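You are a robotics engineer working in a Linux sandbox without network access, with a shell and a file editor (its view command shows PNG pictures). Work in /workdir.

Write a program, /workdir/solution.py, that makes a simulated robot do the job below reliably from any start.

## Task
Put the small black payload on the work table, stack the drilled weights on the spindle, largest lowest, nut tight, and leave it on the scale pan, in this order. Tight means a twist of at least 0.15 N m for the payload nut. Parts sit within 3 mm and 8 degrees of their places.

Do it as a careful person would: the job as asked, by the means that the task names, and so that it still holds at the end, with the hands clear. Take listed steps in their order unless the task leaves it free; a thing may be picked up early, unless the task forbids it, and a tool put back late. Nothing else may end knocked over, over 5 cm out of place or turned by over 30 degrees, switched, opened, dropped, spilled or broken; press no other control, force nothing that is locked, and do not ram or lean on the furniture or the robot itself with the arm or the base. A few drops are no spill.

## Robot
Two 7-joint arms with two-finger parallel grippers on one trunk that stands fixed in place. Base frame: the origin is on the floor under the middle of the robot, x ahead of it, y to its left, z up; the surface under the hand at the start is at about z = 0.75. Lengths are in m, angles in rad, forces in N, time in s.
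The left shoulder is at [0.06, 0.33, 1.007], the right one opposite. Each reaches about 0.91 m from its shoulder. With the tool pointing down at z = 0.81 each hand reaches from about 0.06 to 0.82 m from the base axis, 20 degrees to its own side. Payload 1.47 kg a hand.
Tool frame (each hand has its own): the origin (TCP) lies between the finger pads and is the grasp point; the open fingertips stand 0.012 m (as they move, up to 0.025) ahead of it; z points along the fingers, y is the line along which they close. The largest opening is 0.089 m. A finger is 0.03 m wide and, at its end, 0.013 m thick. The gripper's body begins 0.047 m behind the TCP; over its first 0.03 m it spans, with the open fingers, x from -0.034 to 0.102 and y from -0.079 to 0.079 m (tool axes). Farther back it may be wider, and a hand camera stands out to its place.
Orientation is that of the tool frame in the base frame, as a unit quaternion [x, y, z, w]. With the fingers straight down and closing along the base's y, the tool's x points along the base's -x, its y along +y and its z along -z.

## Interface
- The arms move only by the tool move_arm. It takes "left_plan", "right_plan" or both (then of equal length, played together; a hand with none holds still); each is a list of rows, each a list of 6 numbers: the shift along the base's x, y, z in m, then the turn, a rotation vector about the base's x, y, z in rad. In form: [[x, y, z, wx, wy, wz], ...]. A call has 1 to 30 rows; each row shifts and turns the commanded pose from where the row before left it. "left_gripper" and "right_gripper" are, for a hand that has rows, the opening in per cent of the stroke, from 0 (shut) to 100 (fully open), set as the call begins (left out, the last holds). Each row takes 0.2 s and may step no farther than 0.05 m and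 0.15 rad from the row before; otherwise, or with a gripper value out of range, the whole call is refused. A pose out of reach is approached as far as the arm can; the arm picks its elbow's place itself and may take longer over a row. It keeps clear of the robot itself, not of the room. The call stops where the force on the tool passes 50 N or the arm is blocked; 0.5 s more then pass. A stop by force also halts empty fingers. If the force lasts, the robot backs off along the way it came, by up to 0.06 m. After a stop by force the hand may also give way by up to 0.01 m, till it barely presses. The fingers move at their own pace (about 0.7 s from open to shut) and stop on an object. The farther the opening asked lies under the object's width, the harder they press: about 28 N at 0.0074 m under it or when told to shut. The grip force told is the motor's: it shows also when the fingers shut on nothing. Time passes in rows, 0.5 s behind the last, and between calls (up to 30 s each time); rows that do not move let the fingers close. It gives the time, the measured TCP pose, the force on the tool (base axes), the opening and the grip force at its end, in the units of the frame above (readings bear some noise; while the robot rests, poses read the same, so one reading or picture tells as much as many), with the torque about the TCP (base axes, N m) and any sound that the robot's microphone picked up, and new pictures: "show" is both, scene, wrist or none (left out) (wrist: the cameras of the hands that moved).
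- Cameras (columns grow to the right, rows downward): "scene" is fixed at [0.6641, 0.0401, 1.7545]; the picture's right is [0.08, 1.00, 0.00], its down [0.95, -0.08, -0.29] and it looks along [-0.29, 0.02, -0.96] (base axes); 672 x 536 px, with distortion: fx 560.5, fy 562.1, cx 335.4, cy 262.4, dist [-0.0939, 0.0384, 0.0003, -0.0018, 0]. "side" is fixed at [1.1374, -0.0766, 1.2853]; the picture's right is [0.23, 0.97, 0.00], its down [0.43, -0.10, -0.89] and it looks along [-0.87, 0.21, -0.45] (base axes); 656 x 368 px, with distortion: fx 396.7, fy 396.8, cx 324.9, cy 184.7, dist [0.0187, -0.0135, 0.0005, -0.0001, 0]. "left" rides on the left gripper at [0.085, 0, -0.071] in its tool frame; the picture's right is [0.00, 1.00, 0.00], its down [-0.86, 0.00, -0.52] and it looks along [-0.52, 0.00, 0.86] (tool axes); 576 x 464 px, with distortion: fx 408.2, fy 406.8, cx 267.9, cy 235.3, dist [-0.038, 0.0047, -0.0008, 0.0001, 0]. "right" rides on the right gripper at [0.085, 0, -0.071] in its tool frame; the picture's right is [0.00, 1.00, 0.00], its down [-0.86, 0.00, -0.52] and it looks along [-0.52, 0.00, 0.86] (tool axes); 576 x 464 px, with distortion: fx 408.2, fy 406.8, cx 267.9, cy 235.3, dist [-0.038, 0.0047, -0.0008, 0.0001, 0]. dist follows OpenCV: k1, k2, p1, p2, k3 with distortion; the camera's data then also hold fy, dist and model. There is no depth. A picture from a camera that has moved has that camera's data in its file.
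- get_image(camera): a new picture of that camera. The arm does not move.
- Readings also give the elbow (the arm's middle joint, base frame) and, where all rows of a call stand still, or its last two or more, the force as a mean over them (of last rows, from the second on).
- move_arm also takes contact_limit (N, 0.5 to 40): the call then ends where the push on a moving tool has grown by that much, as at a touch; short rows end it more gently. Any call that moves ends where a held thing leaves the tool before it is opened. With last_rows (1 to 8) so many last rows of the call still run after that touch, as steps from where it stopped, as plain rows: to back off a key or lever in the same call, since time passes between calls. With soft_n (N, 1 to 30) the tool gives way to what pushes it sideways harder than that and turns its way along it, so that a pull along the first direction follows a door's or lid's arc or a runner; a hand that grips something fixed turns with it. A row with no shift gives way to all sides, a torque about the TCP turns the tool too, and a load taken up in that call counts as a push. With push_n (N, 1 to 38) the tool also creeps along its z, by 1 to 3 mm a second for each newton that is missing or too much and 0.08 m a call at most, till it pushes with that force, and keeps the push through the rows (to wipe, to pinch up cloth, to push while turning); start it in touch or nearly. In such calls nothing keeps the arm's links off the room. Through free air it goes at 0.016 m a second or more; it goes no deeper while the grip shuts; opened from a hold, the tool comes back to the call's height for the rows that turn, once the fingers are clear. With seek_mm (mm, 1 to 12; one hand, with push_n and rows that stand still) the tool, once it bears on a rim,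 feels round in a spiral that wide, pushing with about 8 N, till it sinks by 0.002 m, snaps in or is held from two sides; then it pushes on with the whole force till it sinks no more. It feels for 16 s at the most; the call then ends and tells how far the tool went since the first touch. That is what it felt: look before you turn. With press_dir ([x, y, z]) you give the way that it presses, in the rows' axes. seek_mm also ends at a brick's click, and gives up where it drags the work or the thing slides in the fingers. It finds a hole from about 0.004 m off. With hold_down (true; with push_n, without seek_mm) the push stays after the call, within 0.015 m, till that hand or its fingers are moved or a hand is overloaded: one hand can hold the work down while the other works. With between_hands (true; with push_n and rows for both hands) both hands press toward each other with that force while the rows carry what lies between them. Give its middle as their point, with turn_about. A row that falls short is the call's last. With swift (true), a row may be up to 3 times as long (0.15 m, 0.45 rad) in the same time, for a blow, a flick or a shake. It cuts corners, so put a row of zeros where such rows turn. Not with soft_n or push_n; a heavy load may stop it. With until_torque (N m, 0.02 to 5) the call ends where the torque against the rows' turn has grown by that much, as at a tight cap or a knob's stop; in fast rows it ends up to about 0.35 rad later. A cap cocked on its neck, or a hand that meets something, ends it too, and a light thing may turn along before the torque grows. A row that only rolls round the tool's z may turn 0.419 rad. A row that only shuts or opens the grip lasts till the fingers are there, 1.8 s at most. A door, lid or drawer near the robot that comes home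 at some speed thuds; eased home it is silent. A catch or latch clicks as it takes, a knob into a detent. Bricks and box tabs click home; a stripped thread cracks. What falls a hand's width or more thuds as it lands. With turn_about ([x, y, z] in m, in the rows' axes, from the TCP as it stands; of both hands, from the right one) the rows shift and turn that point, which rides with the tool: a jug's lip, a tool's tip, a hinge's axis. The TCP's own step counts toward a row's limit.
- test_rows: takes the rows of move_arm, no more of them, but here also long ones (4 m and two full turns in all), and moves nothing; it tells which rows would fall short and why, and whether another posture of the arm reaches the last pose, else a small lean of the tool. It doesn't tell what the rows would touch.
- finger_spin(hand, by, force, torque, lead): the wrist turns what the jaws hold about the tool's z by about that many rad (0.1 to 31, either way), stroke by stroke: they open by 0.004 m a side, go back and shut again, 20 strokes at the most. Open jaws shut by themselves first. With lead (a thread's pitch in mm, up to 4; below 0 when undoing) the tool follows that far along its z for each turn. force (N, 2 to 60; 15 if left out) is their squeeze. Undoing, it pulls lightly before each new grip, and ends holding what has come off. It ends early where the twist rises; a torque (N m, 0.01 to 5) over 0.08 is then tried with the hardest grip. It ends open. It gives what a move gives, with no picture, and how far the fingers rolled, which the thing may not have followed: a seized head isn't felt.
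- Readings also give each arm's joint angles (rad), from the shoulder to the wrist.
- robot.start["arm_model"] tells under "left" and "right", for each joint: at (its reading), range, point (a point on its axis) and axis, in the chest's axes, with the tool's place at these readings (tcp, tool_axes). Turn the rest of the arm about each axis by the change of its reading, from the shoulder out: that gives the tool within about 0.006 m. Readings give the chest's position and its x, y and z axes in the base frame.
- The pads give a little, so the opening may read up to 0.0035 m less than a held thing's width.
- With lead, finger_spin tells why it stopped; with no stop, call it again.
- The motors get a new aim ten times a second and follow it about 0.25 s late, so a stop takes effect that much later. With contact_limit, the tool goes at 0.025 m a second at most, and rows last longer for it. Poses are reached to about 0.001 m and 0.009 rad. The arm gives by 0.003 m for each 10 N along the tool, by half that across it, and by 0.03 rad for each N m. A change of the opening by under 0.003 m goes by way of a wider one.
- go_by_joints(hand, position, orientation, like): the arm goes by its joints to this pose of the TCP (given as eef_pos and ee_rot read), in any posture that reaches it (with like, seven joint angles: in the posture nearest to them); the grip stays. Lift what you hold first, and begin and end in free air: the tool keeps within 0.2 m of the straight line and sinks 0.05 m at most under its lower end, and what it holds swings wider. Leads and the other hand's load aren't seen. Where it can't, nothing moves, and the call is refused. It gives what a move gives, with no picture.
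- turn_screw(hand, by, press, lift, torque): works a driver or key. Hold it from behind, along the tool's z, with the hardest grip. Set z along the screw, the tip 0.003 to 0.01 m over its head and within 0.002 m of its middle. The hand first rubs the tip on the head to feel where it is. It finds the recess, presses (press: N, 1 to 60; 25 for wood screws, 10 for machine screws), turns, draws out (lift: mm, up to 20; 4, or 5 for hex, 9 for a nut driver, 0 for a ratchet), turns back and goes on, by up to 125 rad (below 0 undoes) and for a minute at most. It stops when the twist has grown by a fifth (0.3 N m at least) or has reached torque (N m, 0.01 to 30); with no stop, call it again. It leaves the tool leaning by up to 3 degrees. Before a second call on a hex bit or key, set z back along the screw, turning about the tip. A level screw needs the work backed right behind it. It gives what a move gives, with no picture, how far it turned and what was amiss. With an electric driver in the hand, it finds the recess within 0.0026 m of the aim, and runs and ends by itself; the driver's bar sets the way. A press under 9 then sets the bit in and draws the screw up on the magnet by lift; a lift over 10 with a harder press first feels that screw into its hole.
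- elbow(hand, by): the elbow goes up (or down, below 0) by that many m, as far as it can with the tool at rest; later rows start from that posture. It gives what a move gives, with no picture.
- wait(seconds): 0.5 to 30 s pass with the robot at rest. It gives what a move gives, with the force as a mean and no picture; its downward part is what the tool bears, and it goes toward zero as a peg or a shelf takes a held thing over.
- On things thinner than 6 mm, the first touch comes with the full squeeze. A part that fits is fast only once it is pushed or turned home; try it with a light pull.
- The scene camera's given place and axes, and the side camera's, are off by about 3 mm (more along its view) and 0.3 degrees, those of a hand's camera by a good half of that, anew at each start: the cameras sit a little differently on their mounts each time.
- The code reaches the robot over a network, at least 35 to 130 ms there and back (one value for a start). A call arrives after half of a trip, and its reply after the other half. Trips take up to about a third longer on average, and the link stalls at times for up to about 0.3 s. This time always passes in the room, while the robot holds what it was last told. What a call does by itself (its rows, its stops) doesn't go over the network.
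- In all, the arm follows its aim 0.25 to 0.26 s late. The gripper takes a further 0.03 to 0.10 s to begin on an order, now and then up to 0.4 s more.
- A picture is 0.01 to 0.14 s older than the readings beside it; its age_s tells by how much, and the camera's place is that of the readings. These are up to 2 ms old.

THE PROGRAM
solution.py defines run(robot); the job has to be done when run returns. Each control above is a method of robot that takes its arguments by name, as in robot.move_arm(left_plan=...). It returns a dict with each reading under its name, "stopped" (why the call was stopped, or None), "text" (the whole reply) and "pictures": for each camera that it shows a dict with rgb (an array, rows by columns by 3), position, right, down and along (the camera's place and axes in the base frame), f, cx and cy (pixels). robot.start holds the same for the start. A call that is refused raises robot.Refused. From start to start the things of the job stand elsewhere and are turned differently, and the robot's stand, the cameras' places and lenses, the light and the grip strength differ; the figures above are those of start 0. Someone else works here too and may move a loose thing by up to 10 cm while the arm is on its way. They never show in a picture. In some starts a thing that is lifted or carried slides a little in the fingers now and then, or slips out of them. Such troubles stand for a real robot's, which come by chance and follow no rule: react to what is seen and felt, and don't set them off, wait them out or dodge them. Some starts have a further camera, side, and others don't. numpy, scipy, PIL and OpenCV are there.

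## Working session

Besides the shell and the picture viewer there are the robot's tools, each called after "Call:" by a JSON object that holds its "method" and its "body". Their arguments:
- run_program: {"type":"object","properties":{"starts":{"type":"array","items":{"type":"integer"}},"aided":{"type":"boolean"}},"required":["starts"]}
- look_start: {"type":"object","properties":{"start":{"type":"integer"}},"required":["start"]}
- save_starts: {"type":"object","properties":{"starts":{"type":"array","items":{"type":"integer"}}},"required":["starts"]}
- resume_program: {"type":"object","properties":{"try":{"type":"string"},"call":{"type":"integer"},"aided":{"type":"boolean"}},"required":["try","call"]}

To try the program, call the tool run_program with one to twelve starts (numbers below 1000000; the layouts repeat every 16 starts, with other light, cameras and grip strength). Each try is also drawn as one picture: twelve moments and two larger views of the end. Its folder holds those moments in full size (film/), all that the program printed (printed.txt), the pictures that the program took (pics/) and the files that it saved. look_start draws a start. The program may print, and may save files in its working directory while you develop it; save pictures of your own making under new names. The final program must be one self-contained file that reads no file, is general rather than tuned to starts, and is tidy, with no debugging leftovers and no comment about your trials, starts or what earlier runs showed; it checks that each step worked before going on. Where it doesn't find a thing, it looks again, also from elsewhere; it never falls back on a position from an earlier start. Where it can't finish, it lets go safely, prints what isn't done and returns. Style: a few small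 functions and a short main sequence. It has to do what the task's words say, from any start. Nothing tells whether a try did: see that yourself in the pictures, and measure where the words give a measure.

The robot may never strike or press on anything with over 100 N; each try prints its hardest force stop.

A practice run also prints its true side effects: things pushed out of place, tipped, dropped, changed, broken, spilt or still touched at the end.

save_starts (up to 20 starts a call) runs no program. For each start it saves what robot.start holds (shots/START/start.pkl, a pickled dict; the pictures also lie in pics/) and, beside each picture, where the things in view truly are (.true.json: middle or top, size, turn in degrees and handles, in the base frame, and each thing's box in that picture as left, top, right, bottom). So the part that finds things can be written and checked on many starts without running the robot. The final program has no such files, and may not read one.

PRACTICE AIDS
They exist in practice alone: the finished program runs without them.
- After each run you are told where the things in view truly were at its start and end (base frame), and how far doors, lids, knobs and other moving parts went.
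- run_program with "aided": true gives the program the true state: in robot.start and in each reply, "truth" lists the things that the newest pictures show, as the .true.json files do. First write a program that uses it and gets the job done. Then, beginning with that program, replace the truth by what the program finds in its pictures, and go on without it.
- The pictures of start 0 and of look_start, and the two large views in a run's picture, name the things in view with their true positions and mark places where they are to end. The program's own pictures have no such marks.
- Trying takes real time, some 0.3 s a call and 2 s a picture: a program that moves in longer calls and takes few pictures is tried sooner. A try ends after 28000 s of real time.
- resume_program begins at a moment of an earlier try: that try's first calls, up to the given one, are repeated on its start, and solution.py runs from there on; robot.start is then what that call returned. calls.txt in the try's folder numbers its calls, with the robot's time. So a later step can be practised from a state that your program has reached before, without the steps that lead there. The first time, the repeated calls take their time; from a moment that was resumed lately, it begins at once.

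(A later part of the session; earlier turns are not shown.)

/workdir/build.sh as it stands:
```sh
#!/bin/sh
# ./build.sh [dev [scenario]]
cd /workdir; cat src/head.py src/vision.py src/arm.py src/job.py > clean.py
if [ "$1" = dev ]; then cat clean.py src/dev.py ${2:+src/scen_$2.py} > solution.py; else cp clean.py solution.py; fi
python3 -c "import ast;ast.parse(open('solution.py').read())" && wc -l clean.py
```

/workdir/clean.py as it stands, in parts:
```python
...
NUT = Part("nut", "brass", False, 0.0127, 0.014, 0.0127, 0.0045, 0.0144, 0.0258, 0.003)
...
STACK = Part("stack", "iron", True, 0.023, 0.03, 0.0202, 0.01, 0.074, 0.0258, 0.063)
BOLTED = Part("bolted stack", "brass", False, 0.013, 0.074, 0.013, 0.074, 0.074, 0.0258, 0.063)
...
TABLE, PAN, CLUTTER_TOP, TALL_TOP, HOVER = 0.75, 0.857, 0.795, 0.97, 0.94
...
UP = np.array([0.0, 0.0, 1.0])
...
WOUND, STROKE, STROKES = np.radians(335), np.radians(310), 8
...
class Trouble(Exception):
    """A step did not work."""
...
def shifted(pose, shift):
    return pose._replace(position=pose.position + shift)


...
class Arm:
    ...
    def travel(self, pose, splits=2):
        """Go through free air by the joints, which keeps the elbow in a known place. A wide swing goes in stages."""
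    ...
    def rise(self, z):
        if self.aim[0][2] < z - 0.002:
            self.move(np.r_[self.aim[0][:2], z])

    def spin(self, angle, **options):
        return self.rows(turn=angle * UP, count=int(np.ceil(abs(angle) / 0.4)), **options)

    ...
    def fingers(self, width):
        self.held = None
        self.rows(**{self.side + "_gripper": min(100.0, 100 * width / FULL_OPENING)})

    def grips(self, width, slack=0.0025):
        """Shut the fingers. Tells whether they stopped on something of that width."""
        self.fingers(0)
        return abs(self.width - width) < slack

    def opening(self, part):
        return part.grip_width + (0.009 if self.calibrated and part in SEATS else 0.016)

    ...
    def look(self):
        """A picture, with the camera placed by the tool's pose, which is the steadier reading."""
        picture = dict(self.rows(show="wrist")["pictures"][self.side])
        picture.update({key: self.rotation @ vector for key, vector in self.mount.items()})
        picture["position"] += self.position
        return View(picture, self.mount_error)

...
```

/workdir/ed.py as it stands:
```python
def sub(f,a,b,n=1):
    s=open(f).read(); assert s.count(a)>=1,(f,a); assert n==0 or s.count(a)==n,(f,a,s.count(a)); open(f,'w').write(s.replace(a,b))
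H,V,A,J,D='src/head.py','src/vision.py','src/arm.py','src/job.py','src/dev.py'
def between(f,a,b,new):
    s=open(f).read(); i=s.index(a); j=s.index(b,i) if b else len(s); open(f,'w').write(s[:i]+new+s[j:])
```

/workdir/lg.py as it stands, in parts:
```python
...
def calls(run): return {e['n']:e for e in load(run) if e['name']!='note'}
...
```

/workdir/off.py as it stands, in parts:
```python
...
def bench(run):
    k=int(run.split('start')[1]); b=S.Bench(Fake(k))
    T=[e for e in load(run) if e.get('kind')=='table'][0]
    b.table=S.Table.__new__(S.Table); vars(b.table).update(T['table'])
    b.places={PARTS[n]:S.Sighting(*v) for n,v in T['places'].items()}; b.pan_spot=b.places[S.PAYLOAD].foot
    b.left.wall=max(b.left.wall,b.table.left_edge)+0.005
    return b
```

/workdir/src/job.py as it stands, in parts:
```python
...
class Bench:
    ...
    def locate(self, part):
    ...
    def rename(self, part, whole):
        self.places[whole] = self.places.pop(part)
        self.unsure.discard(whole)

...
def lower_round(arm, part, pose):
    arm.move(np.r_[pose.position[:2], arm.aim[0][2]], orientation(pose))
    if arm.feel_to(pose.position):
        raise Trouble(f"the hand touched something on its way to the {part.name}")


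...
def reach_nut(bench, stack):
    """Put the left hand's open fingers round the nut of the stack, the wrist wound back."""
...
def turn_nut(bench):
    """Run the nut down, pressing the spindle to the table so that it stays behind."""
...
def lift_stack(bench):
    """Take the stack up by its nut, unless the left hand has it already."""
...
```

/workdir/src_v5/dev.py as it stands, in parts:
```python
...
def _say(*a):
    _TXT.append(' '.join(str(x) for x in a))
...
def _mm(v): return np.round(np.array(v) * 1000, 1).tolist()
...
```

```bash
cd /workdir && (python3 lg.py 033_start54 146 163 l; python3 lg.py 033_start54 207 223 l) | sed 's/0\.0,0\.0,0\.0,0\.0,0\.0,//; s/,0.0,0.0,0.0\]/]/; s/ T\[[^]]*\]//; s/{.hand.: .left.}//' | cut -c1-140 | awk 'NR<=8 || (NR>=17 && NR<=25) || NR>=35'; python3 - <<'E'
from lg import *
C=calls('033_start54')
for n,e in C.items():
    if 130<n<285 and e.get('truth') and 'payload spindle' in e['truth']: print(n,e['truth']['payload spindle']['centre'],e['truth']['payload spindle']['tilt'],e['truth'].get('payload nut',{}).get('centre'))
E
```

```text
146 t294.3 move [('l',1,[0.0])] {'left_gripper': 0.0} |l [0.4851,-0.0407,0.8378] y294.1 F[-0.5,0.8,0.5] w0.0255 g27.7
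147 t298.0 move [('l',14,[-5.4105])] {'push_n': 10} |l [0.4848,-0.0451,0.8367] y343.9 F[-2.4,-1.2,11.4] w0.0255 g27.8
148 t299.5 move [('l',1,[0.0])] {'left_gripper': 53.768278965129355} |l [0.4846,-0.0452,0.8367] y343.9 F[0.0,-0.4,-0.2] w0.0485 g0.0
149 t300.6 move [('l',2,[0.0,0.0,0.035])]  |l [0.4857,-0.0402,0.863] y343.9 F[0.1,0.4,-0.7] w0.0479 g0.0
150 t307.0 go_b   |l [0.4857,-0.0405,0.868] y294.0 F[0.6,0.4,0.1] w0.0485 g0.0
151 t307.9 move [('l',1,[0.0])]  |l [0.4857,-0.0405,0.868] y294.0 F[-0.2,-0.1,0.9] w0.0485 g0.0
152 t309.8 move [('l',7,[0.0,0.0,-0.03])] {'contact_limit': 5} |l [0.4861,-0.0408,0.8518] y294.0 F[-0.1,-0.2,1.5] w0.0485 g0.1 STOP
153 t310.8 move [('l',1,[0.0])] {'left_gripper': 64.67941507311586} |l [0.486,-0.0407,0.8517] y294.0 F[0.0,-0.6,-0.2] w0.0573 g0.2
162 t323.1 move [('l',1,[0.0])]  |l [0.4719,-0.0422,0.9401] y292.8 F[-0.8,0.5,0.6] w0.0411 g0.0
163 t328.0 move [('l',21,[0.0,0.0,-0.1021])] {'contact_limit': 5} |l [0.4715,-0.0421,0.8371] y292.8 F[-0.1,0.4,0.5] w0.0411 g0.1
207 t434.8 move [('l',14,[-5.4105])] {'push_n': 10} |l [0.4741,-0.0431,0.8374] y343.1 F[-0.5,0.3,10.2] w0.0255 g28.0
208 t436.3 move [('l',1,[0.0])] {'left_gripper': 53.768278965129355} |l [0.4741,-0.0431,0.8374] y343.1 F[0.0,0.9,0.0] w0.0477 g0.1
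209 t437.4 move [('l',2,[0.0,0.0,0.035])]  |l [0.4713,-0.0413,0.8665] y343.1 F[0.5,-0.3,-0.4] w0.0477 g0.0
210 t443.8 go_b   |l [0.4717,-0.0416,0.8682] y292.6 F[0.1,-0.5,0.4] w0.0477 g0.1
211 t444.7 move [('l',1,[0.0])]  |l [0.4717,-0.0416,0.8682] y293.1 F[0.5,-0.1,0.3] w0.0477 g0.1
212 t446.8 move [('l',7,[0.0,0.0,-0.03])] {'contact_limit': 5} |l [0.4719,-0.0418,0.8468] y293.1 F[-0.1,0.1,0.2] w0.0477 g0.1 STOP
213 t447.9 move [('l',1,[0.0])] {'left_gripper': 63.77952755905511} |l [0.4719,-0.0419,0.8469] y293.1 F[0.0,-0.1,-0.2] w0.0562 g0.2
223 t465.6 move [('l',21,[0.0,0.0,-0.1021])] {'contact_limit': 5} |l [0.444,-0.0244,0.8371] y292.3 F[-0.3,0.2,0.2] w0.0415 g0.0
135 [0.486, -0.041, 0.785] 0 [0.486, -0.041, 0.823]
157 [0.472, -0.042, 0.785] 0 [0.472, -0.042, 0.822]
160 [0.472, -0.042, 0.785] 0 [0.472, -0.042, 0.822]
217 [0.446, -0.025, 0.785] 0 [0.446, -0.025, 0.817]
220 [0.446, -0.025, 0.785] 0 [0.446, -0.025, 0.817]
280 [0.45, -0.028, 0.785] 0 [0.45, -0.028, 0.817]
```

```bash
cd /workdir && cat > src/scen_stroke.py <<'E'


def _tr(arm):
    arm.look(); t = _TRUTH['payload spindle']
    return f"{_mm(np.array(t['centre'][:2]) - arm.position[:2])} t{t['tilt']} y{t['yaw']:.0f} z{_mm(t['foot_top_z'][0]-.75)}"
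def tighten(bench):
    arm, pose = bench.left, reach_nut(bench, STACK)
    for stroke in range(16):
        if stroke:
            arm.travel(shifted(pose, 0.03 * UP))
            try: lower_round(arm, STACK, pose)
            except Trouble:
                _say('TOUCH'); arm.rise(HOVER); pose = reach_nut(bench, STACK)
        arm.grips(NUT.grip_width); a = _tr(arm)
        r = arm.spin(-STROKE, push_n=10); b = _tr(arm); p = _mm(arm.position - pose.position)
        arm.fingers(arm.opening(STACK) + 0.006); c = _tr(arm)
        _say('S', stroke, a, '| spun', p, r['left_ft_force'], b, '| open', c)
        arm.rise(arm.aim[0][2] + 0.035)
def leave_on_pan(bench): pass
E
./build.sh dev stroke
```

```text
1148 clean.py
```

Call:
{"method": "run_program", "body": {"starts": [54,33], "aided": true}}

```text
start 54: the program ran to its end; ended at 739 s after 380 calls; force stops 0; side effects: none; picture: runs/034_start54/film.png
truly, at the start (base frame, m): small black payload middle [0.555, 0.187, 0.875], turned 14.0 degrees; work table top [0.707, -0.2, 0.75], turned 0.0 degrees; scale pan top [0.559, 0.191, 0.857], turned 6.0 degrees; payload spindle middle [0.486, -0.041, 0.785], turned -158.0 degrees; large drilled weight middle [0.383, -0.067, 0.76], turned 19.0 degrees; medium drilled weight middle [0.675, 0.019, 0.758], turned 76.0 degrees; small drilled weight middle [0.3, -0.064, 0.756], turned -168.0 degrees; payload nut middle [0.557, -0.056, 0.757], turned 70.0 degrees; two kilo iron weight middle [0.445, 0.174, 0.879], turned 42.0 degrees; steel scale pan middle [0.503, 0.186, 0.851], turned 6.0 degrees; scale power switch middle [0.389, 0.138, 0.805], turned to 12.0 degrees (shut -12.0, open 12.0); one kilo iron weight middle [0.35, -0.186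, 0.773], turned 4.0 degrees; five hundred gram iron weight middle [0.446, -0.178, 0.769], turned -6.0 degrees; bench scale middle [0.506, 0.159, 0.802], turned 6.0 degrees; wooden weight tray middle [0.44, -0.185, 0.758], turned 0.0 degrees; zero key middle [0.56, 0.06, 0.821], slid to -0.0 (shut 0.0, open 0.001)
truly, at the end (base frame, m): small black payload middle [0.703, 0.156, 0.768], turned 14.0 degrees; scale pan top [0.559, 0.191, 0.857], turned 6.0 degrees; payload spindle middle [0.471, -0.042, 0.785], turned 159.0 degrees; large drilled weight middle [0.471, -0.041, 0.77], turned -27.0 degrees; medium drilled weight middle [0.471, -0.041, 0.789], turned 8.0 degrees; small drilled weight middle [0.47, -0.043, 0.804], turned -142.0 degrees; payload nut middle [0.471, -0.041, 0.817], turned 36.0 degrees; lid middle [0.32, -0.535, 0.96], turned -55.0 degrees; water bottle middle [0.32, -0.535, 0.856], turned -55.0 degrees; two kilo iron weight middle [0.445, 0.174, 0.879], turned 42.0 degrees; steel scale pan middle [0.503, 0.186, 0.851], turned 6.0 degrees; ballast tub middle [0.428, -0.512, 0.793], turned 28.0 degrees; unit key middle [0.596, 0.064, 0.821], slid to -0.0 (shut 0.0, open 0.001); lab beaker middle [0.468, -0.362, 0.797], turned 65.0 degrees; steel weighing bowl middle [0.35, -0.35, 0.774], turned 0.0 degrees; cal key middle [0.592, 0.049, 0.809], slid to -0.0 (shut 0.0, open 0.001)
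truly, parts that move: scale power switch turns from -12 (shut) to 12 (open) degrees: 12 at the start, 12 to 12 on the way, 12 at the end; zero key slides from 0 (shut) to 1 (open) mm: -0 at the start, -0 to -0 on the way, -0 at the end; tare key slides from 0 (shut) to 1 (open) mm: -0 at the start, -0 to -0 on the way, -0 at the end; pieces key slides from 0 (shut) to 1 (open) mm: -0 at the start, -0 to -0 on the way, -0 at the end; unit key slides from 0 (shut) to 1 (open) mm: -0 at the start, -0 to -0 on the way, -0 at the end; memory plus key slides from 0 (shut) to 1 (open) mm: -0 at the start, -0 to -0 on the way, -0 at the end; cal key slides from 0 (shut) to 1 (open) mm: -0 at the start, -0 to -0 on the way, -0 at the end; weight case lid turns from 0 (shut) to 105 (open) degrees: -0 at the start, -0 to -0 on the way, -0 at the end
Could not put the small weight on the spindle: the small weight would not go on the rod.
Could not put the nut on the spindle: the nut slipped out of the fingers.
Could not put the nut on the spindle: the nut sits badly in the fingers.
Done.

start 33: the program ran to its end; ended at 841 s after 409 calls; force stops 0; side effects: none; picture: runs/034_start33/film.png
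truly, at the start (base frame, m): small black payload middle [0.662, 0.182, 0.875], turned 13.0 degrees; work table top [0.807, -0.2, 0.75], turned 0.0 degrees; scale pan top [0.665, 0.186, 0.857], turned 5.0 degrees; payload spindle middle [0.415, 0.111, 0.785], turned 2.0 degrees; large drilled weight middle [0.42, -0.033, 0.76], turned 83.0 degrees; medium drilled weight middle [0.511, -0.038, 0.758], turned 174.0 degrees; small drilled weight middle [0.725, -0.133, 0.756], turned -4.0 degrees; payload nut middle [0.613, -0.087, 0.757], turned -92.0 degrees; two kilo iron weight middle [0.551, 0.171, 0.879], turned 40.0 degrees; one kilo iron weight middle [0.45, -0.186, 0.773], turned 4.0 degrees; scale power switch middle [0.495, 0.136, 0.805], turned to 12.0 degrees (shut -12.0, open 12.0); five hundred gram iron weight middle [0.546, -0.178, 0.769], turned -6.0 degrees; wooden weight tray middle [0.54, -0.185, 0.758], turned 0.0 degrees; steel scale pan middle [0.609, 0.182, 0.851], turned 5.0 degrees; steel weighing bowl middle [0.45, -0.35, 0.774], turned 0.0 degrees; lid middle [0.42, -0.535, 0.96], turned -55.0 degrees
truly, at the end (base frame, m): small black payload middle [0.417, 0.213, 0.768], turned -168.0 degrees; work table top [0.807, -0.2, 0.75], turned 0.0 degrees; scale pan top [0.665, 0.186, 0.857], turned 5.0 degrees; payload spindle middle [0.404, 0.059, 0.785], turned 132.0 degrees; large drilled weight middle [0.405, 0.058, 0.77], turned -147.0 degrees; medium drilled weight middle [0.405, 0.059, 0.789], turned 12.0 degrees; small drilled weight middle [0.405, 0.059, 0.804], turned 28.0 degrees; payload nut middle [0.404, 0.059, 0.817], turned 19.0 degrees; lid middle [0.42, -0.535, 0.96], turned -55.0 degrees; water bottle middle [0.42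, -0.535, 0.856], turned -55.0 degrees; two kilo iron weight middle [0.551, 0.171, 0.879], turned 40.0 degrees; steel scale pan middle [0.609, 0.182, 0.851], turned 5.0 degrees; zero key middle [0.664, 0.055, 0.821], slid to -0.0 (shut 0.0, open 0.001); tare key middle [0.682, 0.057, 0.821], slid to -0.0 (shut 0.0, open 0.001); unit key middle [0.7, 0.058, 0.821], slid to -0.0 (shut 0.0, open 0.001); pieces key middle [0.66, 0.04, 0.809], slid to -0.0 (shut 0.0, open 0.001)
truly, parts that move: scale power switch turns from -12 (shut) to 12 (open) degrees: 12 at the start, 12 to 12 on the way, 12 at the end; zero key slides from 0 (shut) to 1 (open) mm: -0 at the start, -0 to -0 on the way, -0 at the end; tare key slides from 0 (shut) to 1 (open) mm: -0 at the start, -0 to -0 on the way, -0 at the end; unit key slides from 0 (shut) to 1 (open) mm: -0 at the start, -0 to -0 on the way, -0 at the end; pieces key slides from 0 (shut) to 1 (open) mm: -0 at the start, -0 to -0 on the way, -0 at the end; memory plus key slides from 0 (shut) to 1 (open) mm: -0 at the start, -0 to -0 on the way, -0 at the end; cal key slides from 0 (shut) to 1 (open) mm: -0 at the start, -0 to -0 on the way, -0 at the end; weight case lid turns from 0 (shut) to 105 (open) degrees: -0 at the start, -0 to -0 on the way, -0 at the end
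Could not put the medium weight on the spindle: the medium weight slipped out of the fingers.
Could not put the medium weight on the spindle: the medium weight slipped out of the fingers.
Could not put the small weight on the spindle: the small weight would not go on the rod.
Done.
```

```bash
cd /workdir && grep -h "^S \|TOUCH" runs/034_start*/trace.txt | sed 's/\.0\b//g' | cut -c1-150
```

```text
S 0 [1.1,-2.1] t0 y2 z0 | spun [-0,-1.4,-1.8] [-2.4,0.7,9.5] [0.9,-0.3] t1 y1 z0 | open [0.5,-0.4] t0 y1 z0
S 1 [1.1,-1.7] t0 y1 z0 | spun [0.5,-2,-1.5] [-1.3,0.2,9.2] [1.4,0.3] t1 y-1 z0 | open [1.4,0.1] t0 y-1 z0
S 2 [1.6,-1.8] t0 y-1 z0 | spun [-0.2,-2,-0.7] [-3.7,-1.8,9.2] [2.1,-0.7] t0 y-3 z0 | open [2.3,-0.8] t0 y-3 z0
S 3 [1.3,-3.4] t0 y-3 z0 | spun [2.1,0.2,-0.7] [-3.1,4.5,11.1] [2.8,0.1] t1 y-13 z0 | open [2.8,0] t0 y-13 z0
S 4 [0.3,-0.6] t1 y-13 z0 | spun [0.1,-1.5,-1.2] [-1.5,-0.1,8.8] [0.8,-0.2] t0 y-16 z0 | open [0.9,-0.1] t0 y-17 z0
S 5 [1.2,-2.4] t0 y-17 z0 | spun [0.7,-1.2,-1.2] [-3.4,-0.2,8.8] [2.2,-0.5] t0 y-22 z0 | open [2.4,-0.5] t0 y-22 z0
S 6 [2.1,-2.9] t0 y-22 z0 | spun [0.3,-1.3,-1.4] [-2.1,2.8,7.3] [2.6,-0.4] t0 y-35 z0 | open [2.6,-0.7] t0 y-34 z0
S 7 [1.5,-1.6] t1 y-34 z0 | spun [1.7,-1.8,0] [1,-0.6,10.4] [2.2,-0.9] t0 y60 z0 | open [2.4,-0.9] t0 y60 z0
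S 8 [2.1,-3.6] t1 y60 z0 | spun [2.2,-2.2,-0.7] [0.4,-0.6,7.4] [3.7,-0.5] t0 y113 z0 | open [3.8,-0.5] t0 y113 z0
S 9 [3.3,-4.3] t2 y113 z0 | spun [1.7,-1,-2.6] [-0.6,1.8,11.2] [5.2,-1.7] t0 y176 z0 | open [5.3,-1.8] t0 y176 z0
S 10 [4.2,-4] t3 y176 z0 | spun [0.4,-1.6,-0.9] [-0.2,-0.1,7.7] [4.5,-1.1] t0 y-133 z0 | open [4.5,-1] t0 y-133 z0
S 11 [2.6,-3.3] t2 y-133 z0 | spun [1.7,-2.1,-1] [0.3,-1.1,8.6] [3.2,-0.6] t0 y-81 z0 | open [3.3,-0.6] t0 y-81 z0
S 12 [2.2,-3.3] t1 y-80 z0 | spun [1.4,-1.9,0.3] [2.7,-1.4,8] [4.5,-0.8] t0 y-28 z0 | open [4.8,-0.7] t0 y-28 z0
S 13 [3.7,-3.9] t2 y-28 z0 | spun [-0,-1,-1] [0.6,1,9.6] [4.9,-0.7] t0 y22 z0 | open [5.1,-0.8] t0 y22 z0
S 14 [1.8,-3.8] t0 y22 z0 | spun [0.9,-1.8,-0.6] [0.5,0.9,8.6] [4,-0.9] t0 y73 z0 | open [4.1,-0.9] t0 y73 z0
S 15 [3,-3.9] t1 y73 z0 | spun [1.2,-1.6,-2.5] [-1.6,1.9,11.4] [4.7,-1.1] t0 y133 z0 | open [4.9,-1] t0 y132 z0
S 0 [0.4,-1.7] t0 y-158 z0 | spun [-0.5,-1.7,-2.7] [-3.4,1.9,10.8] [0.9,0.4] t0 y-159 z0 | open [1,0.2] t0 y-159 z0
S 1 [-1.8,2.7] t0 y-153 z0 | spun [1.2,-3.9,-2.5] [0.6,-3.3,11.6] [-3.8,-0.4] t0 y150 z0 | open [-3.8,-0.6] t0 y150 z0
S 2 [0.5,-2.2] t0 y151 z0 | spun [0.8,-1.7,-2.2] [-2.6,1.3,9.8] [0.6,-0.6] t0 y151 z0 | open [0.7,-0.9] t0 y151 z0
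S 3 [-2.9,4.4] t0 y158 z0 | spun [0.6,-3.1,-2.3] [-0.8,-2.1,9] [-4.2,0.8] t0 y81 z0 | open [-5.1,0.8] t0 y81 z0
S 4 [-0.8,-0.8] t0 y81 z0 | spun [0.1,-1.3,-2.3] [-2.5,1.8,9.4] [0.3,0] t0 y76 z0 | open [0,-0.5] t0 y76 z0
S 5 [-3.7,6.3] t0 y82 z0 | spun [0.5,-4,-2.3] [-2.2,-3.8,10.4] [-8.1,1.7] t0 y-34 z0 | open [-8,1.8] t0 y-34 z0
S 6 [-1,0.2] t0 y-33 z0 | spun [0.9,-1.5,-2.2] [-0.4,0.7,9.5] [0.5,0.2] t0 y-39 z0 | open [0.5,0] t0 y-39 z0
S 7 [-2.7,4.8] t0 y-33 z0 | spun [2.1,-4.3,-2.3] [1.3,-3.2,10.8] [-5.7,1] t0 y-113 z0 | open [-5.7,1.1] t0 y-113 z0
S 8 [-0.6,0.5] t0 y-111 z0 | spun [1.9,-1.6,-2.3] [-0.8,1.7,8.9] [0.5,0.3] t0 y-118 z0 | open [0.5,0.1] t0 y-118 z0
S 9 [-3.6,7.8] t0 y-106 z0 | spun [0.3,-3.3,-2.3] [-0.1,-2.1,9.4] [-8.9,2] t0 y122 z0 | open [-8.9,2] t0 y122 z0
S 10 [-1,1.4] t0 y122 z0 | spun [1.8,-3.3,-2.3] [2.7,-3.4,9.5] [-2.4,0] t0 y88 z0 | open [-2.5,0.1] t0 y88 z0
S 11 [-5.9,12.8] t0 y127 z0 | spun [-0.1,-2.9,-0.8] [-0.2,-1.8,10] [-15.5,3.6] t0 y-94 z0 | open [-15.2,3.6] t0 y-94 z0
TOUCH
S 12 [-0.6,-0.2] t0 y-94 z0 | spun [0.3,-1,-2.4] [-0.7,0,8.3] [0.8,0.6] t0 y-96 z0 | open [0.9,0.4] t0 y-96 z0
S 13 [-1.5,5.5] t0 y-87 z0 | spun [-0.3,-4,-2.2] [0.2,-2.8,9.9] [-5.6,0.6] t0 y-171 z0 | open [-5.4,0.7] t0 y-171 z0
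S 14 [-0.1,-0.9] t0 y-170 z0 | spun [0.4,-1.3,-2.4] [-1.9,0.1,8.9] [0.7,0.9] t0 y-171 z0 | open [0.8,0.8] t0 y-171 z0
S 15 [-0.8,2.5] t0 y-169 z0 | spun [1.6,-3,-2.5] [2.5,-2.1,10.7] [-1.5,-0.4] t0 y159 z0 | open [-1.6,-0.3] t0 y159 z0
```

```bash
cd /workdir && cat > /tmp/x.py <<'E'
from ed import *
between(J, 'def turn_nut(bench):', 'def lift_stack(', '''def turn_nut(bench):
    """Run the nut down, pressing the spindle to the table so that it stays behind and does not wander off."""
    arm, home = bench.left, bench.locate(STACK).foot
    for _ in range(STROKES):
        reach_nut(bench, STACK)
        if not arm.grips(NUT.grip_width):
            raise Trouble("the fingers missed the nut")
        arm.spin(-STROKE, shift=np.clip(home - bench.places[STACK].foot, -0.002, 0.002), push_n=10)
        arm.fingers(arm.opening(STACK) + 0.006)
    bench.rename(STACK, BOLTED)


''')
E
./py /tmp/x.py
for s in 54 33; do grep -n "take_hold (sma" -A14 runs/034_start$s/trace.txt | grep -v "skim\|route" | head -14 | cut -c1-140; echo; done
```

```text
25:93 t188 take_hold (sma,[-0.5,0.2,28.2],([0.2,0.0],0.0,0))
28-99 t199 sight_rod (([-0.3,-0.1],),hex,[-0.2,-0.9],slid,[-4.0,0.5,0.0],([-2.9,2.9],-3.0,4))
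29-102 t205 enters (False,[-0.6,0.4,-4.8],23.0)
30-105 t208 sight_rod (([-0.4,-0.1],),hex,[-0.2,-0.9],slid,[-4.0,0.4,0.0],([-3.4,2.9],-3.0,4))
31-108 t214 enters (False,[-0.1,-0.6,-4.6],23.0)
32-111 t217 sight_rod (([-0.1,-0.1],),hex,[0.0,-0.9],slid,[-4.0,0.4,0.0],([-3.2,3.7],-3.7,4))
33-114 t224 enters (False,[0.3,0.2,-4.9],23.0)
34-117 t227 sight_rod (([-0.1,0.0],),hex,[-0.2,-0.8],slid,[-4.0,0.5,0.0],([-3.1,3.3],-3.3,4))
35-120 t233 enters (False,[0.2,-0.2,-4.9],23.0)
36-123 t236 sight_rod (([-0.5,-0.3],),hex,[0.1,-0.9],slid,[-4.1,0.5,-0.0],([-3.0,3.5],-3.7,4))
37-126 t242 enters (False,[0.7,-0.3,-4.8],23.0)
38-129 t245 sight_rod (([-0.2,-0.3],),hex,[0.1,-0.9],slid,[-4.2,0.5,-0.0],([-2.9,3.0],-3.3,4))
39-132 t252 enters (False,[-0.0,-0.0,-4.9],23.0)
--

50:168 t392 take_hold (sma,[-0.9,0.4,28.1],([-0.8,-0.3],0.0,0))
53-174 t401 sight_rod (([-0.3,-0.4],),hex,[0.4,-0.9],slid,[-0.2,-0.0,0.0],([-1.1,-0.9],0.3,5))
54-176 t405 enters (False,[0.0,-0.3,-1.9],23.0)
55-179 t408 sight_rod (([-0.4,-0.4],),hex,[0.2,-0.9],slid,[-0.2,-0.1,0.0],([-1.5,-0.6],1.1,5))
56-181 t412 enters (False,[0.0,0.3,-1.1],23.0)
57-184 t415 sight_rod (([0.2,-0.4],),hex,[0.4,-1.0],slid,[-0.3,-0.1,-0.0],([-1.5,-1.0],1.2,5))
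58-186 t420 enters (False,[0.6,-0.3,-2.1],23.0)
59-189 t422 sight_rod (([-0.3,-0.4],),hex,[0.2,-0.9],slid,[-0.3,-0.1,-0.0],([-1.3,-0.7],0.6,5))
60-191 t426 enters (False,[-1.2,-0.2,-1.9],23.0)
61-194 t429 sight_rod (([0.3,-0.2],),hex,[0.7,-0.8],slid,[-0.2,0.0,0.0],([-0.7,-1.0],1.1,5))
62-196 t433 enters (False,[0.5,0.3,-1.3],23.0)
63-199 t436 sight_rod (([-0.1,0.0],),hex,[0.3,-0.9],slid,[-0.3,-0.0,-0.0],([-1.5,-0.8],1.0,5))
64-201 t440 enters (False,[-0.8,0.2,-0.3],23.0)
--
```

```bash
cd /workdir && ./build.sh dev
```

```text
1145 clean.py
```

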